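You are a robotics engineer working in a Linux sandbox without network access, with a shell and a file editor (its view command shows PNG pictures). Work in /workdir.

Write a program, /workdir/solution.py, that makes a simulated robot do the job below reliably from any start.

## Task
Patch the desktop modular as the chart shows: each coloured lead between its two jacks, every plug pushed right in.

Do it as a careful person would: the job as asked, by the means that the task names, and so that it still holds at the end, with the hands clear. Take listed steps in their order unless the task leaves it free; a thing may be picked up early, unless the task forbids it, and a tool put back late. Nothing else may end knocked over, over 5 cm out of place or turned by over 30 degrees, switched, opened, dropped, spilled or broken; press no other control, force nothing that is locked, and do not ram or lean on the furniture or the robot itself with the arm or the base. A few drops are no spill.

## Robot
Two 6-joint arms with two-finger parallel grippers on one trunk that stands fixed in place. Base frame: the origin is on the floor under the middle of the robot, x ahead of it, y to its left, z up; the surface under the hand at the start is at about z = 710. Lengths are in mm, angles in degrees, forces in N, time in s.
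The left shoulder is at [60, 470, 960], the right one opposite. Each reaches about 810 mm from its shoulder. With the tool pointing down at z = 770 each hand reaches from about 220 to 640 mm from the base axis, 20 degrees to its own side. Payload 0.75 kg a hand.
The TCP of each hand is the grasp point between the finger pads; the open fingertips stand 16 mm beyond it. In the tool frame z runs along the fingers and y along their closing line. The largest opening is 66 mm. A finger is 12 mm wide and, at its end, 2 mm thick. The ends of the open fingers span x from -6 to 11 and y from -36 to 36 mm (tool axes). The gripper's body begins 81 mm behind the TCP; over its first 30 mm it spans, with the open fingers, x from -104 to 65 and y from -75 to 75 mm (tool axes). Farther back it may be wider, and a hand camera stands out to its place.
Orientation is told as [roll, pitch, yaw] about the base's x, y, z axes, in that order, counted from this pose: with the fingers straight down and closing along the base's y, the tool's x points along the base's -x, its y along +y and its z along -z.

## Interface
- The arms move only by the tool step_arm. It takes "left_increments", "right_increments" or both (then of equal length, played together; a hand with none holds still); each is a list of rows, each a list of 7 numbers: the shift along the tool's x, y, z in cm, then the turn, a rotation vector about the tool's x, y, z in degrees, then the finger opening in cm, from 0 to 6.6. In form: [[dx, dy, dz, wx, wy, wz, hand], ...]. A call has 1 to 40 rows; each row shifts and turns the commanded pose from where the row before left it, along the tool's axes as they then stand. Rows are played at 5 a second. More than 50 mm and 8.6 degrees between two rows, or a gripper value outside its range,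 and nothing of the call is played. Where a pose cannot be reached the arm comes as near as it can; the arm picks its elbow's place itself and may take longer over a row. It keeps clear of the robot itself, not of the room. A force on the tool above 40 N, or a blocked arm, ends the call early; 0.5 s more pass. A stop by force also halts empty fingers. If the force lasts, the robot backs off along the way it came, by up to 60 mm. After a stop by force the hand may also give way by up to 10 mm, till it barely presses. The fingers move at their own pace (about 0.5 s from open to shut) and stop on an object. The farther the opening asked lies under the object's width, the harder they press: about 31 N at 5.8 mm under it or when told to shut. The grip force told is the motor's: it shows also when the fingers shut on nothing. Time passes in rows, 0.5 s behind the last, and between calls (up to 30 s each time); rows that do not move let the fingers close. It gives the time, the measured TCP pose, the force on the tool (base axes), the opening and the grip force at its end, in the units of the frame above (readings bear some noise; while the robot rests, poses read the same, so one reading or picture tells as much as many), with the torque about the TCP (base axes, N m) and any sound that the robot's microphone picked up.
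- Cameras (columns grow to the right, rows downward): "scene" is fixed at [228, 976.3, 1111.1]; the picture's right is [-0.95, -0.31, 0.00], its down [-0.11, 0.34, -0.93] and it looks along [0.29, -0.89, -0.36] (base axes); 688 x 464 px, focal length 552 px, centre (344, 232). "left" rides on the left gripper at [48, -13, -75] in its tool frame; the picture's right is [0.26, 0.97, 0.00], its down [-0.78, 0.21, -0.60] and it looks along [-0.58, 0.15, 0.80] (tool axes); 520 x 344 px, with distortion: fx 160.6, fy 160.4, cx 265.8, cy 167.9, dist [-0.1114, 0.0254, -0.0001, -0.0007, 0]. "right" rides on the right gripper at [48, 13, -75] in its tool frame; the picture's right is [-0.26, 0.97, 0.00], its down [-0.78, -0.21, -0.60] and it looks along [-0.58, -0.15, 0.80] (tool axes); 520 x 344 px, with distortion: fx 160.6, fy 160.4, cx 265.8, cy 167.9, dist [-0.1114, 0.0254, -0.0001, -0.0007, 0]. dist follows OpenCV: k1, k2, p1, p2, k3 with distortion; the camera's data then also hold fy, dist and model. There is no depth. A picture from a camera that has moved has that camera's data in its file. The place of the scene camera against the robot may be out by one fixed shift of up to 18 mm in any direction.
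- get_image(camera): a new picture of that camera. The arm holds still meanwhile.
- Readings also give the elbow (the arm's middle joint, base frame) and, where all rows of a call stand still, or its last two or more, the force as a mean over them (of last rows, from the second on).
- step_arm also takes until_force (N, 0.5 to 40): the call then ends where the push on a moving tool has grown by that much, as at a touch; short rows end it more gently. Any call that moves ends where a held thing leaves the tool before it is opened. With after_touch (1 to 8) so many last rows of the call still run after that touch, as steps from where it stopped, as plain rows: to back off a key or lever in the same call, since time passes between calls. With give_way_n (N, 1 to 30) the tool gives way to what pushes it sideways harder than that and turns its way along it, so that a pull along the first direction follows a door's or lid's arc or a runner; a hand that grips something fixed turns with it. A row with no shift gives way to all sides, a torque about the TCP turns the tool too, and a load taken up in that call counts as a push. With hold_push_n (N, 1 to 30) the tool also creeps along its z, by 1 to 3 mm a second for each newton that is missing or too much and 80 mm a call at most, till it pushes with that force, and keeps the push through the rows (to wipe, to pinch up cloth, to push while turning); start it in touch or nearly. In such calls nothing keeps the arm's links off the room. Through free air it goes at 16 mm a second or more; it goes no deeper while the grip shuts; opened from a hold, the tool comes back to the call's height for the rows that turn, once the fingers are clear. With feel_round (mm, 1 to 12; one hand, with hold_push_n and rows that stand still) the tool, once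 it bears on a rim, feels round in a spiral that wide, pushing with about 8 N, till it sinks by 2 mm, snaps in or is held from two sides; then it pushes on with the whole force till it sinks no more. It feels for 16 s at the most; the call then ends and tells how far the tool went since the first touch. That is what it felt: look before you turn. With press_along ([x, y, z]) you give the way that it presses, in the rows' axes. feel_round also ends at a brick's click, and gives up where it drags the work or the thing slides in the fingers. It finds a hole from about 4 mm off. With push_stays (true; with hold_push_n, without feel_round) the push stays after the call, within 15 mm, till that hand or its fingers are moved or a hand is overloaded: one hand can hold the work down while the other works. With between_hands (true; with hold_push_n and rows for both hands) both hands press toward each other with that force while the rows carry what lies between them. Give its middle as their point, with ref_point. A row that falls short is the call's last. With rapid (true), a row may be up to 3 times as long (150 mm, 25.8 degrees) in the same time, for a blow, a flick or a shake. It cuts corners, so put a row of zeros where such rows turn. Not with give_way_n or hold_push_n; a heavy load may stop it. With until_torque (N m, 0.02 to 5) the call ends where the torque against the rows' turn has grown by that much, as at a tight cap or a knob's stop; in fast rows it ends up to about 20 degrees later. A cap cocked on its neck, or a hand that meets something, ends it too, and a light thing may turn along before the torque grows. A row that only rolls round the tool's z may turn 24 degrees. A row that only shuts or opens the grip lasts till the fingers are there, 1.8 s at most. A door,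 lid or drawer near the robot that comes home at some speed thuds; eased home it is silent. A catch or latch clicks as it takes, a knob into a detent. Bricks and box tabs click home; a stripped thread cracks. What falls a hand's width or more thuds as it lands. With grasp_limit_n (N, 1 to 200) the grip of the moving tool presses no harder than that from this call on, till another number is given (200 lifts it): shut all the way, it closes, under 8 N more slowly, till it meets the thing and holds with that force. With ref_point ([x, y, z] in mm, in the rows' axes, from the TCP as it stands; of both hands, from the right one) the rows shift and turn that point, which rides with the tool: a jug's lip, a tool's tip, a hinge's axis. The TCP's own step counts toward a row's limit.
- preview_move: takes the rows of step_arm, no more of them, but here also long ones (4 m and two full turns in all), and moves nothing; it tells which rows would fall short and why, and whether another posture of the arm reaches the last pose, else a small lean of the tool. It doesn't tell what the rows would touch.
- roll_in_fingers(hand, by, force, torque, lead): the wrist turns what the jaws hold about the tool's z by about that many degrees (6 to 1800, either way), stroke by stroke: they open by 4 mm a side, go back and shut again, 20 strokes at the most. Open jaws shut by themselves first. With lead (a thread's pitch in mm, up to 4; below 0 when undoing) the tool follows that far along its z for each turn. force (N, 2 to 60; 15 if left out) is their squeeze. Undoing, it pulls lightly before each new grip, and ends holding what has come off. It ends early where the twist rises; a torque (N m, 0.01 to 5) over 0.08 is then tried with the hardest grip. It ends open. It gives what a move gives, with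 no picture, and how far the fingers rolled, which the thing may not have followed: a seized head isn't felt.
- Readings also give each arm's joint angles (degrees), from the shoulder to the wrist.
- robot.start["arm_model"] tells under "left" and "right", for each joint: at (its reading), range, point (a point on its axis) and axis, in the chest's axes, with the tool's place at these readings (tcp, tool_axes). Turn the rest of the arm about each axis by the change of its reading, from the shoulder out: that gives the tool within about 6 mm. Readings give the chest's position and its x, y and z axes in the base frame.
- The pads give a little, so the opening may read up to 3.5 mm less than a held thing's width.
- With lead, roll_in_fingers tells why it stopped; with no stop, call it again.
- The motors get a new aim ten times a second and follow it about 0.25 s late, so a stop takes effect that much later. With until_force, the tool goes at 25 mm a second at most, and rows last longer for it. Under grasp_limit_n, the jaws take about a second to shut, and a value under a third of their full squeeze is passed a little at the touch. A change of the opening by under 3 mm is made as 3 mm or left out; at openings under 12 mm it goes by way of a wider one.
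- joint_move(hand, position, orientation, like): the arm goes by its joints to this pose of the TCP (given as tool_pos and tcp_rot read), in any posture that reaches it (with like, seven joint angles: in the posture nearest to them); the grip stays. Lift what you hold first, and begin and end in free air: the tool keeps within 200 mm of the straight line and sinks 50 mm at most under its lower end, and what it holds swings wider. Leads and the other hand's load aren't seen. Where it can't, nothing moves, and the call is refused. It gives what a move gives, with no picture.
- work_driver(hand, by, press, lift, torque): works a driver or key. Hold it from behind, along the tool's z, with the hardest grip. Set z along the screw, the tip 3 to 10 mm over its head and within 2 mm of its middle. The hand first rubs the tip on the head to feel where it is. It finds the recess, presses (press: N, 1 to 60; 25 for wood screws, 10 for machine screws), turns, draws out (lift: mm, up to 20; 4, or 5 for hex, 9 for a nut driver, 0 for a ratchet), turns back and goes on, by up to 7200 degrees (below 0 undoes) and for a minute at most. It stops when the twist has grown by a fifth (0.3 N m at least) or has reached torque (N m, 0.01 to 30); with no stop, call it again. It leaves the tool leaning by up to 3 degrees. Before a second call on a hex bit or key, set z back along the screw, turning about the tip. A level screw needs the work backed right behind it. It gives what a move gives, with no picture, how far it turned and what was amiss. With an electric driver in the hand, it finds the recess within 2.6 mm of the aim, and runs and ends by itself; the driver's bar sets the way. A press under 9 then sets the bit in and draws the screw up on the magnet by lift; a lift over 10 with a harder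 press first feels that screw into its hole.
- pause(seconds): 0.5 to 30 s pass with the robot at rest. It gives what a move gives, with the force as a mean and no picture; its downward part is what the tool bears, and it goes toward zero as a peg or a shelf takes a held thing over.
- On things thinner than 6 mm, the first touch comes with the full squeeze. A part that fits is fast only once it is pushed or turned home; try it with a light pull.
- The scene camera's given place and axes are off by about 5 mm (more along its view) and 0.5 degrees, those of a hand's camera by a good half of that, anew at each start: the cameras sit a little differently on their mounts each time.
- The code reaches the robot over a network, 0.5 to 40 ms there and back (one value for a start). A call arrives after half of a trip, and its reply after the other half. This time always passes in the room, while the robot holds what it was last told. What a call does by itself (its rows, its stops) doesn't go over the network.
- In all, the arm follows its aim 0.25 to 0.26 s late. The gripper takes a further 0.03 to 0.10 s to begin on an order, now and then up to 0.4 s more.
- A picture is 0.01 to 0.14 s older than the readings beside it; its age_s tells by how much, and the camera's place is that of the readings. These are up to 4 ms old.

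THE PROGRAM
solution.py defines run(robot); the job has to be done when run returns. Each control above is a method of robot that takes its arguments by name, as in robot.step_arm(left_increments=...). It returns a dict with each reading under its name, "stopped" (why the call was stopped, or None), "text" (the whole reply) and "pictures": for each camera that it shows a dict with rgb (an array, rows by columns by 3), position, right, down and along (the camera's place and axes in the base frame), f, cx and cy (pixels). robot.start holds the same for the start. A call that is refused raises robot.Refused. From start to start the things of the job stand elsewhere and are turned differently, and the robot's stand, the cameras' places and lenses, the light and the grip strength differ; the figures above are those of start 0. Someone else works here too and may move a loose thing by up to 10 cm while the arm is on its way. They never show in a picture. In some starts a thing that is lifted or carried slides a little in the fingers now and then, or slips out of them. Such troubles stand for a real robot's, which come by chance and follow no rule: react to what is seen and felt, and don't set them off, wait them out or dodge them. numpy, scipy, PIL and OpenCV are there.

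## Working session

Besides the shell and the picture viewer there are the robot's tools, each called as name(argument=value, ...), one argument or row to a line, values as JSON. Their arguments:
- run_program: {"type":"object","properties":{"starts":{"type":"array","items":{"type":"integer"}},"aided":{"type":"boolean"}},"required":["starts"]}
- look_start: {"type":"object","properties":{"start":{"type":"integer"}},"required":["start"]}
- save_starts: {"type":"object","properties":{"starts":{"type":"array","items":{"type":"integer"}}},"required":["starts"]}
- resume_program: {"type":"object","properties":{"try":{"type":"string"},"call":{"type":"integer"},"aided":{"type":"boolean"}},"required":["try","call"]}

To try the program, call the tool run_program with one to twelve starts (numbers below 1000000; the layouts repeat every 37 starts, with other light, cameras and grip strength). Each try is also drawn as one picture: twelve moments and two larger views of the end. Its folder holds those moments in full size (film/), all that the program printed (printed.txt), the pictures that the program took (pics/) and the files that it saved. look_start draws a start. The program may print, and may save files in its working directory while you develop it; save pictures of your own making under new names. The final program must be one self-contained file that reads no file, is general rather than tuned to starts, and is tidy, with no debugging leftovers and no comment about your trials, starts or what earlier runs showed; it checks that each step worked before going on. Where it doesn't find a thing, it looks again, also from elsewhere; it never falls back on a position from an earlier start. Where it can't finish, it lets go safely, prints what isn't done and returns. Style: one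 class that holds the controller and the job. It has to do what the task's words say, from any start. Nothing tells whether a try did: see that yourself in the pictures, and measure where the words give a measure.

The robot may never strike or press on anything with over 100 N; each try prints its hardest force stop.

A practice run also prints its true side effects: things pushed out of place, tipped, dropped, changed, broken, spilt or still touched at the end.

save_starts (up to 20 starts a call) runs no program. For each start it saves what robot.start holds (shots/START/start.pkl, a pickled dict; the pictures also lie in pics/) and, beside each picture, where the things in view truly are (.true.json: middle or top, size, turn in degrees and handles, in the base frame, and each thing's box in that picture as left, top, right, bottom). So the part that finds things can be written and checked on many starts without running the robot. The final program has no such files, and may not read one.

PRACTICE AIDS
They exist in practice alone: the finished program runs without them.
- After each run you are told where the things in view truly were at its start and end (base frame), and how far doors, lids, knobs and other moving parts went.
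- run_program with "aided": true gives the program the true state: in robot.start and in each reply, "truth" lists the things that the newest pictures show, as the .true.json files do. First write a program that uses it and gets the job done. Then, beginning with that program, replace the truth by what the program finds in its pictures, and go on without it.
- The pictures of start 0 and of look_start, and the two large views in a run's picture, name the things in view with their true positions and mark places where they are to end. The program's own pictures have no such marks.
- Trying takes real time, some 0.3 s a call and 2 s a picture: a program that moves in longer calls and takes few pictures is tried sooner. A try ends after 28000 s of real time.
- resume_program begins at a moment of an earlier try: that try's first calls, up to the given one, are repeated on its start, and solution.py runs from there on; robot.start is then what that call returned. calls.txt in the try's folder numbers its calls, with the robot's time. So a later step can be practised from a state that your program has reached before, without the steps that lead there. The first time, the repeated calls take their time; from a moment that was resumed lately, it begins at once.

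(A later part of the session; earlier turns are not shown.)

```bash
cd /workdir && sed -n 300,600p src/30_class.py
```

```text
        for attempt in range(4):
            start = self.joints(hand)
            if hand in self.snagged and self.held[hand]:
                return False
            ways = [self.way_over(hand, start, goal, level, back)
                    for level, back in ((0, 0), (860, 0), (900, 0), (900, 50), (940, 0), (950, 70), (1000, 40), (1060, 80))]
            rooms = [min(margin + 20 * attempt, *(self.clearance(hand, joints) for joints in way)) for way in ways]
            if max(rooms) < 10:
                return False
            went = self.follow(hand, ways[int(np.argmax(rooms))] + [goal])
            if went and (np.abs(self.joints(hand) - goal).max() < 8 or self.swing_to(hand, goal)):
                self.snagged.discard(hand)
                return True
            if hand in self.snagged and not self.held[hand]:
                self.shake_off(hand, np.copysign(75, self.snag_twist) * (1, -1, 0, -1)[attempt])
        return False

    def shake_off(self, hand, roll):
        """Roll an empty hand so that a cable which hangs on it slides off, and draw it back."""
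        start = self.joints(hand)
        tcp, axes = forward(hand, start)
        away = unit(UP * bool(roll) - axes[:, 2])
        for share, rise in itertools.product((1, 0.7, 0.4), (0, 25, 50)):
            rolled = placed(hand, start + [0, 0, 0, 0, 0, -share * roll * SIDE[hand]], tcp + rise * UP)
            back = [placed(hand, rolled, tcp + rise * UP + step * away) for step in (40, 80, 120)]
            way = [(start + rolled) / 2, rolled, *back]
            if abs(rolled[5]) < 172 and min(self.clearance(hand, joints) for joints in way) > 12:
                if self.follow(hand, way[:2]):
                    self.follow(hand, back)
                break

    # ---- Looking

    def place_camera(self, view, errors):
        tcp, axes = view.tool = self.corrected(view.hand, view.joints, errors[:6], *view.read_tool)
        view.position, view.axes = tcp + axes @ (view.mount[0] + errors[6:9]), axes @ view.mount[1] @ turn(errors[9:])

    def picture(self, hand):
        """A picture from a hand's camera, with its true place and the part that the fingers leave free."""
        shot = self.robot.get_image(camera=hand)["pictures"][hand]
        u, _, v = np.linalg.svd(np.array([shot["right"], shot["down"], shot["along"]], float).T)
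        tcp, axes = self.read_pose(hand)
        view = SimpleNamespace(hand=hand, rgb=np.asarray(shot["rgb"], np.float32), joints=self.read_joints[hand],
                               read_tool=(tcp, axes), mount=((shot["position"] - tcp) @ axes, axes.T @ u @ v),
                               focal=np.array([shot["f"], shot.get("fy", shot["f"])]),
                               centre=np.array([shot["cx"], shot["cy"]]),
                               distortion=np.array(shot.get("dist", np.zeros(5)), float))
        self.place_camera(view, self.errors[hand])
        view.free = self.free_of_fingers(view, self.opening(hand))
        return view

    @staticmethod
    def free_of_fingers(view, opening):
        hidden = np.zeros(view.rgb.shape[:2], np.uint8)
        tcp, axes = view.tool
        for flip in (np.eye(3), MIRROR):
            for z in range(16, -70, -4):
                corners = np.concatenate([finger_section(opening, z), finger_section(opening, z - 4)])
                if z < -42:
                    corners = np.concatenate([corners, corners + [2, 22, 0], corners + [2, 45, 0]])
                pixels = np.clip(project(view, corners @ flip @ axes.T + tcp), -2000, 2000)
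                cv2.fillConvexPoly(hidden, cv2.convexHull(pixels.astype(np.int32)), 1)
        return 1 - cv2.dilate(hidden, np.ones((9, 9))).astype(np.float32)

    def look_posture(self, hand, eye, target, spins, margin=45.0):
        """A posture with the camera at the eye and the target in the free part of its picture."""
        sight = np.array([-0.12, 0.1 * SIDE[hand], 1.0])
        now = self.joints(hand)
        for spin in spins:
            axes = about_z(spin) @ TOOL_DOWN
            axes = swing(axes @ sight, target - eye) @ axes
            found = [q for q in inverse(hand, eye - axes @ camera_place(hand), axes)
                     if self.clearance(hand, q) > margin]
            if found:
                return min(found, key=lambda q: np.abs(q - now).sum())
        return None

    def look(self, hand, eye, target, spin=0.0, margin=45.0):
        """Take a picture of a target from about that eye; None if the hand can't get there."""
        self.park(OTHER[hand])
        eye, target = np.array(eye, float), np.array(target, float)
        inward = unit((SHOULDER * [1, -SIDE[hand], 1] - eye) * [1, 1, 0])
        for back in (0, 30, 60, 100, 150):
            posture = self.look_posture(hand, eye + back * (inward + 0.3 * UP), target,
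                                        [spin + more for more in (0, 20, -20, 45, -45)], margin)
            if posture is not None and self.travel(hand, posture):
                return self.picture(hand)
        return None

    def park(self, hand):
        home = np.array([330.0, 430.0 * SIDE[hand], 990.0])
        if hand not in self.parked and self.travel(hand, min(inverse(hand, home, TOOL_DOWN), key=lambda q: abs(q[3]))):
            self.parked.add(hand)

    # ---- The panel, and the arms' errors

    def match_rings(self, view, reach):
        """Match the jacks to the rings of a picture, within a reach of where they are expected."""
        self.place_camera(view, self.errors[view.hand])
        expected = self.from_panel(JACK_PLACES)
        rings = find_rings(view, expected.min(0) - reach - 60, expected.max(0) + reach + 30, self.panel[2])
        view.jacks, view.pixels = [], np.zeros((0, 2))
        if len(rings):
            bare = self.from_panel(BEFORE_JACKS)
            jacks, matches, view.shift = match_grid(expected[:, :2], bare[:, :2], rings[:, :2], reach)
            view.jacks, view.pixels = jacks, project(view, rings[matches])
        return len(view.jacks)

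    def ring_misses(self, view):
        self.place_camera(view, self.errors[view.hand])
        return project(view, self.from_panel(JACK_PLACES[view.jacks])) - view.pixels

    def adjust(self):
        """Fit the panel's place and both arms' errors to all rings seen so far."""
        def misses(values):
            self.panel, self.errors = values[:4], {"left": values[4:16], "right": values[16:]}
            priors = [self.errors[hand] / ERROR_SIZE for hand in HANDS] + [[(self.panel[2] - DESK_Z - CASE_HEIGHT) / 3]]
            return np.concatenate(priors + [self.ring_misses(view).ravel() / 0.5 for view in self.ring_views])

        values = np.concatenate([self.panel, self.errors["left"], self.errors["right"]])
        for leniency in (10, 1):
            values = least_squares(misses, values, loss="soft_l1", f_scale=leniency, max_nfev=12, ftol=1e-4).x
        misses(values)

    def learn_from(self, view):
        """Add the rings of a picture to the fit, unless they disagree with the others."""
        before = self.panel, self.errors
        self.ring_views.append(view)
        self.adjust()
        if (self.match_rings(view, 4) >= 5 and np.all(np.abs(self.errors[view.hand]) < 5 * ERROR_SIZE)
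                and all(np.median(length(self.ring_misses(seen))) < 1.0 for seen in self.ring_views)):
            return True
        self.ring_views.pop()
        self.panel, self.errors = before
        return False

    def find_panel(self, hand, offsets):
        """Look for the whole field of jacks with one hand. A fit to any part of it serves to straighten the picture."""
        panel, errors, views = self.panel, self.errors, self.ring_views
        for x, y in offsets:
            target = panel[:3] + [x, y * SIDE[hand], 0]
            view = self.look(hand, target + [-60, 70 * SIDE[hand], 290], target)
            if view and self.match_rings(view, 100 if views else 250) >= 8:
                self.panel, self.ring_views = panel if views else panel + [*view.shift, 0, 0], views + [view]
                self.adjust()
                self.ring_views = list(views)
                if self.match_rings(view, 100) >= 16 and self.learn_from(view):
                    return True
                self.panel, self.errors = panel, errors
        return False

    def refind_panel(self, hand):
        """Find the modular anew, by its dark top and then by its rings, in case it has been moved."""
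        for y in (60, -20, 140):
            target = self.panel[:3] + [10, y * SIDE[hand], 0]
            view = self.look(hand, target + [-50, 50 * SIDE[hand], 250], target)
            if view and self.fit_panel(view):
                return True
        return False

    def fit_panel(self, view):
        grey = (np.clip(1.5 - 2 * length(self.tints(view)) / length(WOOD), -0.5, 0.5)
                - (view.rgb.mean(-1) > np.median(view.rgb))).astype(np.float32) * view.free
        spots = level_grid((-110, -230), (165, 235), 0, 9).reshape(-1, 3)
        inside = np.clip(-box_distance(spots[:, :2], PANEL_LOW, PANEL_HIGH) / 6, -1, 1)

        def on_panels(places, points):
            cos, sin = np.cos(np.radians(places[:, 2:])), np.sin(np.radians(places[:, 2:]))
            return np.stack([places[:, :1] + points[:, 0] * cos - points[:, 1] * sin,
                             places[:, 1:2] + points[:, 0] * sin + points[:, 1] * cos, self.panel[2] + 0 * points[:, 0] * cos], -1)

        def score(places):
            return pick_up(grey + 0.5 * view.free, project(view, on_panels(places, spots))) @ inside

        before = self.panel
        places = block(np.arange(-120, 121, 15), np.arange(-120, 121, 15), (-16, -8, 0, 8, 16)) + before[[0, 1, 3]]
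        place = climb(score, places[score(places).argmax()], (8, 8, 4))[0]
        self.panel = np.insert(place, 2, before[2])
        if self.match_rings(view, 14) < 4:
            self.panel = before
            return False
        place = least_squares(lambda place: (project(view, on_panels(place[None], JACK_PLACES[view.jacks])[0]) - view.pixels).ravel(),
                              place, loss="soft_l1").x
        self.panel = np.insert(place, 2, before[2])
        if np.abs(self.panel - before).max() < 2.5 and abs(place[2] - before[3]) < 0.8:
            self.panel = before
        return True

    def calibrate(self, hand):
        """Look at the jacks from all sorts of postures to learn the errors of an arm."""
        side = np.array([1, SIDE[hand], 1])
        offsets = itertools.cycle([(x, y) for y in (0, -90, 90) for x in (20, 80, -40)])
        before = self.panel, self.errors, self.ring_views
        for _ in range(4):
            self.panel, self.errors, self.ring_views = *before[:2], list(before[2])
            if not self.find_panel(hand, itertools.islice(offsets, 9)):
                continue
            for eye, y, spin in [((-60, 90, 250), 30, -20), ((-20, 60, 190), 40, 45), ((-150, 110, 170), 60, 0),
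                                 ((-110, 230, 170), 70, -60), ((20, 200, 190), 80, -110), ((-50, 110, 180), 90, -170),
                                 ((-130, 20, 190), 20, 170), ((-70, 170, 170), 90, 100)]:
                view = self.look(hand, self.from_panel(side * eye), self.from_panel(side * [0, y, 0]), spin * SIDE[hand])
                for reach in (14, 34) if view else ():
                    if self.match_rings(view, reach) >= 6 and self.learn_from(view):
                        break
            views = [view for view in self.ring_views if view.hand == hand and self.match_rings(view, 4) >= 5]
            if len(views) >= 6 and np.sum(np.bincount(np.concatenate([view.jacks for view in views])) >= 2) >= 15:
                self.ring_views = before[2] + views
                self.adjust()
                self.white[hand] = self.panel_tint(views)
                return
        raise GiveUp(f"the {hand} arm could not be calibrated on the modular's jacks")

    def panel_tint(self, views):
        """The tint that a camera gives to the grey panel."""
        spots = self.from_panel(level_grid((-50, -170), (50, 170), 0, 4).reshape(-1, 3))
        seen = np.concatenate([pick_up(view.rgb, project(view, spots))[pick_up(view.free, project(view, spots)) > 0.99]
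                               for view in views])
        return np.median(tint(seen), axis=0)

    def tints(self, view):
        return tint(cv2.GaussianBlur(view.rgb, (0, 0), 0.6)) - self.white[view.hand]

    # ---- The chart

    def chart_places(self, views):
        """Yield places where the chart may stand, going by its printed dots, the likeliest first."""
        maps = []
        for view in views:
            dark = -np.log(view.rgb.min(-1) + 30)
            paper = cv2.morphologyEx(dark, cv2.MORPH_OPEN, np.ones((15, 15)))
            dots = cv2.GaussianBlur(dark - paper, (0, 0), 1.5)
            maps.append((dots - cv2.GaussianBlur(dots, (0, 0), 6)) * view.free)

        def score(places):
            yaw = np.radians(places[:, 2:])
            sheet = CHART_DOTS @ about_y(CHART_LEAN - 90).T
            dots = np.stack([places[:, :1] + sheet[:, 0] * np.cos(yaw) - sheet[:, 1] * np.sin(yaw),
                             places[:, 1:2] + sheet[:, 0] * np.sin(yaw) + sheet[:, 1] * np.cos(yaw),
                             self.desk_z() + sheet[:, 2] + 0 * yaw], -1)
            return sum(np.minimum(pick_up(dotted, project(view, dots)), 0.4).mean(1) for view, dotted in zip(views, maps))

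        places = block(np.arange(120, 400, 5) + self.panel[0], np.arange(-150, 151, 5) + self.panel[1], range(-12, 13, 3))
        scores = np.concatenate([score(some) for some in np.array_split(places, 10)])
        for _ in range(4):
            place = climb(score, places[scores.argmax()], (3, 3, 1.5))[0]
            scores[length((places - places[scores.argmax()])[:, :2]) < 25] = -np.inf
            yield tuple(place)

    def chart_wiring(self, views, place):
        """The jacks that the chart marks with each colour."""
        origin, axes = self.chart_frame(*place)
        spots = (CHART_DOTS[:len(JACKS), None] + block((-3, 0, 3), (-3, 0, 3), (0,))) @ axes.T + origin
        seen = np.array([pick_up(view.free, project(view, spots)).min(1) > 0.99 for view in views])
        tints = np.array([pick_up(self.tints(view), project(view, spots)).mean(1) for view in views])
        tints = (tints * seen[..., None]).sum(0) / np.maximum(seen.sum(0), 1)[:, None]
        wiring = {}
        for jack, value in zip(JACKS, tints):
            if length(value) > 0.25:
                wiring.setdefault(max(COLOURS, key=lambda name: unit(COLOURS[name]) @ value), []).append(jack)
        return wiring if seen.any(0).all() and wiring and all(len(pair) == 2 for pair in wiring.values()) else None

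    def read_chart(self):
        views = []
        for hand, y, z in [(hand, y, z) for y, z in ((30, 860), (-60, 890), (90, 840)) for hand in HANDS[::-1]]:
            y = self.panel[1] + y * SIDE[hand]
            view = self.look(hand, [440, y + 30 * SIDE[hand], 1010], [740, y, z])
            views += [view] if view else []
            for place in self.chart_places(views) if view and len(views) >= 2 else ():
                wiring = self.chart_wiring(views, place)
                if wiring:
                    self.chart = place
                    return wiring
        raise GiveUp("the chart could not be read")
```

```bash
cd /workdir && cat src/40_plugs.py
```

```text
    # ---- Plugs in pictures

    def support_z(self, points):
        """Height of the desk or the panel under points."""
        on_case = box_distance(self.to_panel(points)[..., :2], CASE_LOW[:2], CASE_HIGH[:2]) < 0
        return np.where(on_case, self.panel[2], self.desk_z())

    def add_cues(self, view, colour):
        """Give a picture its maps of what is in sight, of a lead's colour, of greyness and of light."""
        tints = self.tints(view)
        wooden = (length(tints - WOOD) < 0.2) & (view.free > 0)
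        wood = np.median(tints[wooden], axis=0) if wooden.sum() > 2000 else WOOD
        grey = np.clip(1.2 - 1.2 * length(tints) / length(wood), 0, 1)
        light = np.log(view.rgb.max(-1) + 15)
        view.colour, view.tints, view.wood = colour, tints.astype(np.float32), wood
        view.cues = np.dstack([view.free, colour_map(tints, colour, wood), grey, light]).astype(np.float32)

    def spot_plugs(self, view, colour):
        """Plugs of a colour that seem to lie on the desk or the panel, the clearest first."""
        self.add_cues(view, colour)
        paint = cv2.GaussianBlur(view.cues[..., 1] * view.free, (0, 0), 2)
        peaks = np.argwhere((paint > 0.28) & (paint >= ndimage.maximum_filter(paint, 3) - 0.02)
                            & (ndimage.uniform_filter(paint, 41) < 0.6))
        if not len(peaks):
            return []
        sights = rays(view, peaks[np.argsort(-paint[tuple(peaks.T)]), ::-1])
        sights = sights[sights[:, 2] < -0.35]
        hits = [view.position + sights * ((z + BARREL_RADIUS - view.position[2]) / sights[:, 2:])
                for z in (self.panel[2], self.desk_z())]
        middles = np.where(self.support_z(hits[0])[:, None] > self.desk_z(), *hits)
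        seeds = middles[np.sort(np.unique(np.round(middles / 4), axis=0, return_index=True)[1])]
        seeds = seeds[(length(seeds - view.position) < 520) & (self.chart_distance(seeds) > 0)
                      & (box_distance(seeds[:, :2], DESK_LOW, DESK_HIGH) < 0)][:600]
        if not len(seeds):
            return []
        yaws = np.arange(0, 360, 12.0)
        axes = np.tile(direction(yaws, 0), (len(seeds), 1))
        scores = loose_plug_score([view], np.repeat(seeds, len(yaws), 0) - BARREL_MIDDLE * axes, axes).reshape(len(seeds), -1)
        plugs, tried = [], []
        for index in np.argsort(-scores.max(1)):
            if scores[index].max() < 0.5 or len(tried) >= 8:
                break
            if all(length(seeds[index] - earlier) > 12 for earlier in tried):
                tried.append(seeds[index])
                plug = self.fit_lying([view], [*seeds[index], yaws[scores[index].argmax()], 0], (3, 3, 0, 6, 0))
                plugs += [plug] if plug.score > 0.85 and np.all(plug.parts[:3] > (0.25, 0.35, 0.12)) else []
        return distinct([plug for plug in plugs if has_colour(view, plug.centre, plug.axis)])

    def fit_lying(self, views, start, spread):
        """Fit a loose plug by the middle of its barrel, its yaw and its pitch; lying flat is favoured."""
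        def score(values):
            axes = direction(values[:, 3], values[:, 4])
            lift = values[:, 2] - self.support_z(values[:, :3]) - BARREL_RADIUS
            doubt = 0.012 * np.minimum(np.abs(lift), 6) + 0.006 * np.minimum(np.abs(values[:, 4]), 10)
            return loose_plug_score(views, values[:, :3] - BARREL_MIDDLE * axes, axes) - doubt

        values, best = climb(score, start, spread)
        axis = direction(values[3], values[4])
        centre = values[:3] - BARREL_MIDDLE * axis
        parts = np.mean([loose_plug_evidence(view, centre[None], axis[None]) for view in views], axis=0)[:, 0]
        return SimpleNamespace(middle=values[:3], centre=centre, axis=axis, values=values, score=best, parts=parts,
                               colour=views[0].colour)

    def fit_hold(self, view, hold):
        """Measure how a plug lies in the fingers: its tilt, slide, depth, side shift and skew."""
        red, green, blue = np.moveaxis(view.rgb * np.exp(-np.insert(self.white[view.hand], 1, 0)), -1, 0)
        warmth = (red - blue) / max(np.median(red - blue), 15)
        view.contrasts = np.dstack([view.cues[..., 1], -warmth]).astype(np.float32)

        def poses(values):
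            axes = direction(values[:, 4], values[:, 0])
            inward = direction(0.0, values[:, 0] + 90)
            pads = hold.pad + values[:, 2:3] * inward + values[:, 3:4] * [0, 1, 0]
            return pads + (values[:, 1:2] - GRIP_AT) * axes, axes

        def evidence(values):
            centres, axes = poses(values)
            return np.array(near_plug_evidence(view, centres @ view.tool[1].T + view.tool[0], axes @ view.tool[1].T))

        def score(values):
            paint, metal, edges = evidence(values)
            moved = np.log1p(((values[:, :2] - hold.values[:2]) / (2, 3)) ** 2).sum(1)
            return 0.5 * paint + 0.5 * metal + edges - 0.008 * moved - 0.006 * np.sum((values[:, 2:] / (1.5, 1.2, 0.8)) ** 2, axis=1)

        grid = np.array(list(itertools.product(hold.values[0] + np.arange(-42, 43, 3), np.arange(-18, 13, 1.5), (0,),
                                               (-1.5, 0, 1.5), (0,))))
        starts = [hold.values, grid[score(grid).argmax()]]
        values = max((climb(score, start, (2.5, 1.5, 1, 1, 1), 9) for start in starts), key=lambda found: found[1])[0]
        (centre,), (axis,) = poses(values[None])
        paint, metal, edges = evidence(values[None])[:, 0]
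        paint *= has_colour(view, view.tool[0] + view.tool[1] @ centre, view.tool[1] @ axis)
        return SimpleNamespace(pad=hold.pad, axis=axis, centre=centre, values=values, paint=paint, metal=metal, edges=edges)

    def standing_centre(self, jack):
        return self.jack_place(jack) + (PLUG_TIP - self.depth_in(jack)) * UP

    def misses_at(self, plug):
        """How often a plug could not be picked up where it seems to lie."""
        return sum(length(place - plug.centre) < 20 for place in self.failed_picks[plug.colour])

    def loose_plugs(self, view, colour, on_panel=False):
        """The loose plugs of a colour in a picture, without any that line up with one in a jack.

        Among the cables on the panel only clear ones count, and only if asked for.
        """
        stands = [self.standing_centre(jack) - BARREL_MIDDLE * UP for jack in self.jacks_with(colour)]
        return [plug for plug in self.spot_plugs(view, colour) if self.misses_at(plug) < 4
                and (self.support_z(plug.middle) < self.panel[2] or on_panel and plug.score > CLEAR_PLUG)
                and all(length(np.cross(unit(plug.middle - view.position), stand - view.position)) > 14 for stand in stands)]

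    def shows_cable_at(self, view, plug):
        """Whether a picture shows another lead where the fingers would close on a loose plug."""
        spots = block(np.arange(-8, 9, 2) + GRIP_AT, range(-14, 15), (-4,)) @ [plug.axis, unit(np.cross(UP, plug.axis)), UP]
        pixels = project(view, plug.centre + spots)
        return any(np.mean((colour_map(pick_up(view.tints, pixels), colour, view.wood) > 0.45) * pick_up(view.free, pixels)) > 0.09
                   for colour, places in self.last_seen.items()
                   if colour != plug.colour and any(length(place - plug.centre) < 350 for place in places))

    def jacks_with(self, colour):
        return [jack for jack in self.standing if self.standing[jack] == colour]

    def look_down(self, spot, height, aside=0.0, spin=0.0):
        """A picture of a spot on the desk, taken by the hand on its side, which keeps well within the desk's edges."""
        hand = "left" if spot[1] > 0 else "right"
        target = np.array([spot[0], spot[1], self.desk_z()])
        eye = np.clip(target + [-30, aside * SIDE[hand], height], [0, -560, 0], [700, 560, 2000])
        return self.look(hand, eye, target, spin * SIDE[hand], margin=35)

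    def note_leads(self, view):
        """Remember where a picture shows the leads that have not been seen yet."""
        for colour in self.wiring:
            if colour not in self.last_seen:
                places = [plug.centre for plug in self.loose_plugs(view, colour) if plug.score > CLEAR_PLUG]
                self.last_seen.update({colour: places[:2]} if places else {})

    def survey(self):
        """Look over the desk on both sides of the modular until every lead has been seen."""
        for x, y in ((520, 330), (640, 430), (430, 430)):
            for side in (-1, 1):
                view = len(self.last_seen) < len(self.wiring) and self.look_down((x, self.panel[1] + y * side), 280)
                if view:
                    self.note_leads(view)

    def search(self, colour, thorough):
        """Yield the loose plugs of a colour that each of ever more pictures shows, likely places first.

        Short of a thorough search, it looks only near where they were, and not among the cables on the panel.
        """
        hints = self.last_seen.get(colour, [])
        anchors = hints or [self.jack_place(jack) for jack in self.jacks_with(colour)]
        spots = [(x, self.panel[1] + y * side, spin) for side in (1, -1) for x, y, spin in
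                 ((620, 290, 0), (600, 480, 0), (480, 300, 0), (460, 480, 0), (340, 320, -90), (720, 380, 0),
                  (560, 100, 0), (400, 100, 0), (310, 100, -90))[:9 if thorough else 5]]
        spots.sort(key=lambda spot: min((length(anchor[:2] - spot[:2]) for anchor in anchors), default=0))
        for x, y, spin in [(*hint[:2], 0) for hint in hints[:1]] + spots[:None if thorough else 2]:
            view = self.look_down((x, y), 260, spin=spin)
            plugs = view and self.loose_plugs(view, colour, thorough)
            if plugs:
                yield view, plugs

    def find_plugs(self, colour, thorough):
        """The loose plugs of a lead. A faint likeness serves only when a thorough search shows nothing better."""
        finds = []
        for first, guesses in self.search(colour, thorough):
            plugs = self.look_again(first, guesses, thorough)
            finds += [plugs] if plugs and (thorough or plugs[0].score > 1.0) else []
            if plugs and plugs[0].score > CLEAR_PLUG:
                break
        plugs = max(finds, key=lambda plugs: plugs[0].score, default=[])
        if plugs:
            self.last_seen[colour] = [plug.centre for plug in plugs]
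        return plugs

    def look_again(self, first, guesses, on_panel):
        """The loose plugs of a picture, as a second one from aside bears them out."""
        colour, spot = first.colour, guesses[0].centre
        wanted = 2 - len(self.jacks_with(colour))
        for aside in (90, -90) if abs(spot[1]) < 450 else (-90, -150):
            second = self.look_down(spot, 200, aside)
            if second:
                plugs = [self.fit_pair(second, first, guess) for guess in self.loose_plugs(second, colour, on_panel)[:wanted]]
                plugs += [self.fit_pair(first, second, guess) for guess in guesses[:wanted + 1]]
                plugs = distinct([plug for plug in plugs if plug and has_colour(second, plug.centre, plug.axis)])
                if plugs:
                    return plugs[:wanted]
        return []

    def fit_pair(self, first, second, guess):
        """Fit a loose plug to two pictures, flat on its support or higher up along the first line of sight."""
        up_sight = (first.position - guess.middle) / (first.position - guess.middle)[2]
        lowest = self.desk_z() + BARREL_RADIUS - guess.middle[2]
        starts = np.array([[*(guess.middle + rise * up_sight), guess.values[3], pitch]
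                           for rise in np.arange(lowest, 50, 3) for pitch in (-36, -24, -12, 0, 12, 24, 36)])
        axes = direction(starts[:, 3], starts[:, 4])
        best = starts[loose_plug_score([first, second], starts[:, :3] - BARREL_MIDDLE * axes, axes).argmax()]
        flat = self.fit_lying([second], guess.values, (4, 4, 0, 3, 0))
        if flat.score > 1.0 and length(flat.middle - guess.middle) < 5 and abs(wrap(flat.values[3] - guess.values[3])) < 5:
            return flat
        plug = self.fit_lying([first, second], best, (3, 3, 3, 5, 7))
        return plug if plug.score > 0.8 and plug.parts[0] > 0.25 and plug.parts[3] > 0.8 else None

    def sight_jack(self, view, jack):
        """Where a picture shows the mouth of a jack, going by the rings around it; None if it can't tell."""
        if not self.match_rings(view, 9):
            return None
        place = self.jack_place(jack)
        rings = self.from_panel(JACK_PLACES[view.jacks]) - place

        def misses(error):
            pixels = project(view, place + error[:3] + rings @ turn(error[3:]).T)
            return np.concatenate([(pixels - view.pixels).ravel() / 0.5, error / (3, 3, 2.5, 0.4, 0.4, 0.4)])

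        error = least_squares(misses, np.zeros(6), loss="soft_l1").x
        return place + error[:3] if length(error[:2]) < 7 else None

    def shows_plug(self, view, jack):
        return self.measure_standing(view, jack, self.jack_place(jack))[1] > 0.55

    def measure_standing(self, view, jack, mouth):
        """How deep a picture shows the plug in a jack, near the depth that it is thought to have, and how clearly."""
        self.add_cues(view, self.standing[jack])
        depths = self.depth_in(jack) + np.arange(-7, 5.1, 0.5)
        centres = mouth + (PLUG_TIP - depths[:, None]) * UP
        sight, paint, _, _ = sample_plug(view, centres, np.tile(-UP, (len(depths), 1)))
        best = np.argmax(sight["barrel"] * (paint["barrel"] - 0.33 * paint["collar"] - 0.33 * paint["relief"]))
        return depths[best], sight["barrel"][best] * (paint["barrel"][best] - 0.5 * paint["by barrel"][best])
```

```bash
cd /workdir && cat src/50_plan.py
```

```text
    # ---- Choosing how to move a plug

    def rate_way(self, hand, axes, positions, opening, but=None, tips_touch=False):
        """Rate a straight approach through some TCP positions: (merit, postures at its start), or None."""
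        postures = [inverse(hand, position, axes, 10) for position in positions]
        if not all(postures):
            return None
        starts = []
        for way in ([min(found, key=lambda q: np.abs(q - start).sum()) for found in postures] for start in postures[0]):
            bend = np.abs(np.array(way)[:, 4]).min()
            if bend > 9 and np.abs(np.diff(way, axis=0)).max() < 45:
                starts.append(way[0])
        if not starts:
            return None
        local = np.concatenate([finger_points(opening), BODY_POINTS])
        spare = 9.0 * tips_touch * (local[:, 2:] > 0) * UP
        points = np.concatenate([local @ axes.T + position + spare for position in positions[-2:]])
        room = self.room_distance(points, but).min()
        if room < 2:
            return None
        cables = self.plug_distance(points, but, 30, 35)
        stretch = length(positions[-1] - HAND_LENGTH * axes[:, 2] - SHOULDER * [1, -SIDE[hand], 1])
        merit = (min(room, 12) / 12 + 0.6 * min(bend, 28) / 28 - 1.4 * np.clip((stretch - 500) / 90, 0, 1) ** 2
                 + 0.5 * np.tanh(np.minimum(cables, 0).mean() / 1.5))
        return merit, starts

    def jack_approaches(self, hand, jack, hold, opening=14.0, sweep=0):
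        """Yield the ways in which a hand with a hold can come down on a jack."""
        place, depth = self.jack_place(jack), HOME if self.wiring_colour(jack) else STANDING + 7
        favourite, leeway = (SWEEP_SIDES[(self.setbacks["push", jack] - 1) // 2 % 4], 90) if sweep else (180, 900)
        for azimuth in range(60, 301, 10):
            outward = direction(azimuth, 0.0)
            axes = hold_axes(-UP, outward, hold.values[0])
            axes = swing(axes @ hold.axis, -UP) @ axes
            tcp = place - axes @ (hold.centre + PLUG_TIP * hold.axis)
            positions = [tcp + rise * UP for rise in (60, 5, -depth - 4)]
            positions += [place - axes @ FINGERTIP + sweep * reach * outward for reach in (15, -23) if sweep]
            rating = self.rate_way(hand, axes, positions, opening, jack, tips_touch=bool(sweep))
            if rating:
                mark = hand, jack, azimuth // 30
                merit = rating[0] - abs(azimuth - favourite) / leeway - 0.4 * self.setbacks[mark] - 0.25 * self.setbacks[hand, jack]
                yield SimpleNamespace(merit=merit, outward=outward, axes=axes, postures=rating[1], mark=mark)

    def hooking(self, approach, jack, end):
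        """The cost of having the hand on that side of a jack where the lead's other end is, so that it may hook the cable."""
        arch = (end - self.jack_place(jack)) * [1, 1, 0]
        return min(max(approach.outward @ unit(arch) - 0.1, 0) / 0.7, 1) * min(length(arch) / 150, 1)

    def jack_approach(self, hand, jack, hold, ends, opening=14.0, sweep=0, wariness=1.0):
        """The best way for a hand with a hold to come down on a jack, or None."""
        approaches = list(self.jack_approaches(hand, jack, hold, opening, sweep))
        for approach, end in itertools.product(approaches, ends):
            approach.merit -= wariness * self.hooking(approach, jack, end)
        return max(approaches, key=lambda approach: approach.merit, default=None)

    def other_ends(self, colour, jack=None):
        """Where a lead's other end is, as far as that is known, when one end is in a jack or in a hand."""
        return [self.jack_place(other) for other in self.jacks_with(colour) if other != jack] or self.last_seen.get(colour, [])[:1]

    def wiring_colour(self, jack):
        return next((colour for colour, jacks in self.wiring.items() if jack in jacks), None)

    @staticmethod
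    def desk_way(plug, tilt, roll, aside):
        """Hold, tool axes and TCP positions for taking a loose plug, with the hand rolled and shifted to one side of it."""
        hold = make_hold(tilt, False)
        outward = turn(roll * plug.axis) @ unit(UP - plug.axis * plug.axis[2])
        axes = hold_axes(plug.axis, outward, tilt)
        tcp = plug.centre - axes @ hold.centre + aside * unit(axes[:, 1] * [1, 1, 0])
        return hold, axes, [tcp + 55 * UP - 25 * plug.axis, tcp + 22 * UP, tcp]

    def desk_grasps(self, plug, tilts=(45, 40, 33, 25, 15)):
        """For each hand and tilt, the best way to take a loose plug."""
        for hand, tilt in itertools.product(HANDS, tilts):
            best = None
            for roll, aside in ((0, 0), (0, 3), (10, 0), (10, 3), (19, 1), (19, 4), (27, 5)):
                cost = (roll / 24) ** 2 + aside / 15 + ((45 - tilt) / 22) ** 2 / (1 + (45 - tilt) / 45)
                for side in (1, -1)[:1 + (roll + aside > 0)] if best is None or best.merit < 1.5 - cost else ():
                    hold, axes, positions = self.desk_way(plug, tilt, side * roll, side * aside)
                    rating = self.rate_way(hand, axes, positions, PLUG_OPENING, tips_touch=True)
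                    mark = hand, plug.colour, tilt, side * roll
                    merit = rating[0] - cost - 0.3 * self.setbacks[mark] if rating else None
                    if rating and (best is None or merit > best.merit):
                        best = SimpleNamespace(hand=hand, plug=plug, jack=None, hold=hold, lean=(side * roll, side * aside),
                                               mark=mark, postures=rating[1], merit=merit)
            if best:
                best.merit -= 0.4 * self.misses_at(plug)
                yield best

    def jack_grasps(self, jack, sweep=0):
        """For each hand and tilt, the best way to take a plug that stands in a jack.

        With a sweep of 1 or -1, there has to be room to draw the fingertips past it, forward or back.
        """
        ends = self.other_ends(self.standing[jack], jack)
        for hand, tilt in itertools.product(HANDS, (62, 54, 46) if sweep else (54, 46, 36)):
            hold = make_hold(tilt, True)
            approach = self.jack_approach(hand, jack, hold, ends, PLUG_OPENING, sweep, wariness=0.5)
            if approach:
                yield SimpleNamespace(hand=hand, plug=None, jack=jack, hold=hold, sweep=sweep, **vars(approach))

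    def push_grasps(self, jack):
        """Ways to grip a plug that is to be pushed home. One that stopped just short may have a cable under it."""
        failures = self.setbacks["push", jack]
        blocked = failures and self.depths[jack] > HOME - 6.5 and not self.is_hopeless(jack)
        return blocked and list(self.jack_grasps(jack, 1 if failures % 2 else -1)) or list(self.jack_grasps(jack))

    def is_hopeless(self, jack):
        """Whether a plug has been pushed in vain so often that it had better be drawn out and put in afresh."""
        return self.setbacks["push", jack] % 8 == 7 and not self.signs[jack]

    def dragged(self, place, jack):
        """Where a loose plug ends up when the other end of its lead is taken to a jack."""
        offset = (place - self.jack_place(jack)) * [1, 1, 0]
        return place - unit(offset) * max(length(offset) - LEAD_DRAG, 0)

    def drag_risk(self, place, jack):
        """From 0 to 1, how likely a loose plug is dragged to an awkward place when its lead goes to a jack."""
        if length((place - self.jack_place(jack))[:2]) < LEAD_DRAG - 30:
            return 0.0
        place = self.dragged(place, jack)
        beside_case = box_distance(self.to_panel(place)[:2], CASE_LOW[:2], CASE_HIGH[:2])
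        return float(np.clip(max(135 - beside_case, 110 - self.chart_distance(place)) / 60, 0, 1))

    def crowding(self, place, colour):
        """How much the other leads' loose plugs are in the way at a place."""
        return sum(max(1 - length(place - other) / 90, 0)
                   for name, others in self.last_seen.items() if name != colour for other in others)

    def landing_place(self, hand, colour):
        """A free place on a hand's side of the modular for the hanging end of a lead."""
        def cost(place):
            return (2 * self.crowding(place, colour) + max(100 - self.chart_distance(place + [40, 0, 0]), 0) / 30
                    + abs(place[0] - 500) / 150 + max(place[0] - 590, 0) / 30 + abs(self.to_panel(place)[1]) / 100)

        places = [self.from_panel(np.array([x, y * SIDE[hand], BARREL_RADIUS - CASE_HEIGHT]))
                  for x in range(20, 221, 20) for y in (340, 355, 370)]
        return min(places, key=cost)

    def tether(self, place, colour):
        """How far a place is from the jack in which a lead has a plug."""
        return max((length(place - self.jack_place(jack)) for jack in self.jacks_with(colour)), default=0)

    def resting_places(self, hand, colour):
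        """Yield places beside the modular where the held plug can be laid and easily taken again, the best first."""
        hold, now = self.held[hand], self.pose(hand)[0]
        options = []
        for x, y, yaw in itertools.product(range(-20, 181, 40), (-340, -300, -265, 265, 300, 340), range(-60, 61, 20)):
            centre, axis = self.from_panel(np.array([x, y, BARREL_RADIUS - CASE_HEIGHT])), direction(yaw, 0.0)
            if (self.tether(centre + PLUG_BACK * axis, colour) < LEAD_SPAN and centre[0] > 400
                    and self.chart_distance(centre + PLUG_TIP * axis) > 35):
                cost = 3 * self.crowding(centre, colour) + length(centre - now) / 300 + abs(yaw) / 100 - abs(y) / 150
                options.append((cost + self.setbacks["laid", x, y], len(options), centre, axis, ("laid", x, y)))
        for _, _, centre, axis, mark in sorted(options):
            axes = hold_axes(axis, UP, hold.values[0])
            axes = swing(axes @ hold.axis, axis) @ axes
            tcp = centre - axes @ hold.centre
            rating = self.rate_way(hand, axes, [tcp + rise * UP for rise in (60, 22, 0)], PLUG_OPENING, tips_touch=True)
            if rating and any(self.desk_grasps(SimpleNamespace(centre=centre, axis=axis, colour=colour), (40,))):
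                self.setbacks[mark] += 1
                yield SimpleNamespace(centre=centre, axes=axes, postures=rating[1])

    def showing_postures(self, hand, colour):
        """Postures in which the hand's camera sees the held plug's shaft against the bare desk, the handiest first."""
        hold, (now, axes) = self.held[hand], self.pose(hand)
        options, course = [], heading(axes[:, 2])
        for x, y, yaw, pitch in itertools.product((-30, 30, 90), range(-270, 271, 60), range(-100, 101, 25), (0, 20)):
            centre, axis = self.from_panel(np.array([x, y, 135.0 + 2 * pitch])), direction(yaw, pitch)
            axes = hold_axes(axis, direction(yaw, pitch + 90), hold.values[0])
            tcp = centre - axes @ hold.centre
            eye = tcp + axes @ camera_place(hand)
            sights = centre + np.outer((-15, 15, 50), axis) - eye
            behind = eye + sights * (self.desk_z() - eye[2]) / np.minimum(sights[:, 2:], -1)
            beside_case = box_distance(self.to_panel(behind)[:, :2], CASE_LOW[:2], CASE_HIGH[:2])
            tether = self.tether(centre + PLUG_BACK * axis - 50 * UP, colour)
            if (tether < LEAD_SPAN and beside_case[1:].min() > 40 and self.chart_distance(behind).min() > 30
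                    and box_distance(behind[:, :2], DESK_LOW, DESK_HIGH).max() < -20):
                cost = (length(tcp - now) + (abs(yaw) + abs(wrap(yaw - course))) / 2 + 5 * pitch
                        + 150 * (beside_case[0] < 45) + 4 * max(tether - 220, 0))
                options.append((cost, len(options), tcp, axes))
        for _, _, tcp, axes in sorted(options):
            postures = [q for q in inverse(hand, tcp, axes, 10) if abs(q[4]) > 9 and self.clearance(hand, q) > 30]
            if postures:
                yield postures

    def span(self, jack, other):
        return length(self.jack_place(jack) - self.jack_place(other))

    def rate_jacks(self, colour):
        """What it costs a hand to visit a jack while the lead's other end is in another, as a function of those three,
        and a table of what all moves cost from each jack to each of the lead's own. A move without any trouble costs 1.
        """
        ways = {}
        for hand, jack in itertools.product(HANDS, JACKS):
            holds = [make_hold(tilt, True) for tilt in (46, 36) if self.standing.get(jack, colour) == colour]
            ways[hand, jack] = next(filter(None, (list(self.jack_approaches(hand, jack, hold, PLUG_OPENING)) for hold in holds)), [])

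        @functools.cache
        def visit(hand, jack, other):
            end = self.jack_place(other)
            return min((FULL_MERIT - way.merit + self.hooking(way, jack, end) for way in ways[hand, jack]), default=np.inf)

        routes = collections.defaultdict(lambda: np.inf)
        for target, other in itertools.permutations(self.wiring[colour]):
            routes[target, target] = 0.0
            stops = [jack for jack in JACKS if jack == target or jack not in self.standing and 0 < self.span(jack, other) < LEAD_SPAN]
            for hand in HANDS * 2:
                onward = 1 + min(visit(hand, stop, other) + routes[stop, target] for stop in stops)
                for jack in itertools.filterfalse(self.is_home, JACKS):
                    routes[jack, target] = min(routes[jack, target], visit(hand, jack, other) + onward)
        return visit, routes

    def cost_after(self, colour, jack, partner, visit, routes):
        """The cost of the moves that a lead still needs with one plug in a jack.

        Its partner is the jack in which the other plug stands, or the place where that lies.
        """
        costs = []
        for target, other in itertools.permutations(self.wiring[colour]):
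            if isinstance(partner, tuple):
                span = self.span(jack, partner)
                rest = routes[partner, other] + (span / LEAD_SPAN) ** 2 / 4 if span < LEAD_SPAN else np.inf
            else:
                hand = "left" if self.to_panel(partner)[1] > 0 else "right"
                stops = [stop for stop in JACKS if 0 < self.span(stop, jack) < LEAD_SPAN]
                rest = (1 + 4 * (1 + self.setbacks["hoist", colour]) * self.drag_risk(partner, jack)
                        + min(visit(hand, stop, jack) + routes[stop, other] for stop in stops))
            costs.append(routes[jack, target] + rest + self.span(jack, target) / 2000)
        return min(costs)

    def best_move(self, colour, choices):
        """The cheapest move among some choices, or None.

        A choice has the grasps of one plug and its partner, or None for that if the lead is to be hoisted.
        """
        best, ratings = None, self.rate_jacks(colour)
        for grasps, partner in choices:
            for hand in {grasp.hand for grasp in grasps}:
                end = self.landing_place(hand, colour) if partner is None else partner
                ends = [self.jack_place(end) if isinstance(end, tuple) else end]
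                jacks = [jack for jack in JACKS if jack not in self.standing or partner is None and jack == grasps[0].jack]
                options = [(self.cost_after(colour, jack, end, *ratings) + FULL_MERIT - grasp.merit, jack, grasp)
                           for jack in jacks for grasp in grasps if grasp.hand == hand]
                for cost, jack, grasp in sorted(options, key=lambda option: option[0]):
                    approach = cost < (best.cost if best else np.inf) and self.jack_approach(hand, jack, grasp.hold, ends)
                    if approach and (best is None or cost + FULL_MERIT - approach.merit < best.cost):
                        best = SimpleNamespace(grasp=grasp, jack=jack, hoist=partner is None,
                                               cost=cost + FULL_MERIT - approach.merit)
        return best

    def may_hoist(self, colour, times):
        """Whether a lead can be hoisted by a plug that stands in a jack, and has been so less than some times."""
        return self.setbacks["hoist", colour] < times and any(not self.is_home(jack) for jack in self.jacks_with(colour))

    def plan_move(self, colour):
        """The best next move for a lead: a grasp, the jack to take the plug to, and whether to hoist the lead on the way.

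        No plug is pushed home while the other end is loose: by a plug that just stands, the lead can still be hoisted.
        The plug that has stood longer is pushed first, since it may have been pulled out meanwhile.
        """
        jacks = self.jacks_with(colour)
        if any(self.standing.get(jack, colour) != colour for jack in self.wiring[colour]):
            return None
        if set(jacks) == set(self.wiring[colour]):
            moves = [SimpleNamespace(grasp=grasp, jack=jack, hoist=False,
                                     cost=self.setbacks["push", jack] + rank / 2 - grasp.merit / 4)
                     for rank, jack in enumerate(jacks) if not self.is_home(jack) for grasp in self.push_grasps(jack)]
            return min(moves, key=lambda move: move.cost, default=None)
        if len(jacks) == 2:
            return self.best_move(colour, [(list(self.jack_grasps(jack)), other) for jack, other in itertools.permutations(jacks)
                                           if jack not in self.wiring[colour]])
        hoists, may_hoist = self.setbacks["hoist", colour], self.may_hoist(colour, 4)
        plugs = [] if colour in self.entangled else self.find_plugs(colour, thorough=not may_hoist)
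        self.entangled.discard(colour)
        grasps = [[grasp for grasp in self.desk_grasps(plug) if not may_hoist or grasp.merit > 0.5 - 0.25 * hoists] for plug in plugs]
        move = self.best_move(colour, [(some, jacks[0] if jacks else None) for some in grasps])
        if not move and not may_hoist:
            grasps = [grasp for plug in plugs for grasp in self.desk_grasps(plug, (33, 18, 3, -15, -30))]
            move = grasps and SimpleNamespace(grasp=max(grasps, key=lambda grasp: grasp.merit), jack=None, hoist=not jacks)
        return move or self.best_move(colour, [(list(self.jack_grasps(jack)), None) for jack in jacks])

    def spare_jacks(self, hand, colour, source):
        """Free jacks in which the held plug could stand, the one that it came from first."""
        merits = {}
        for jack in JACKS:
            if jack not in self.standing and self.tether(self.jack_place(jack), colour) < LEAD_SPAN:
                approach = self.jack_approach(hand, jack, self.held[hand], self.other_ends(colour))
                if approach:
                    merits[jack] = approach.merit + (jack == source) - length(self.jack_place(jack) - self.pose(hand)[0]) / 500
        return sorted(merits, key=merits.get, reverse=True)
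```

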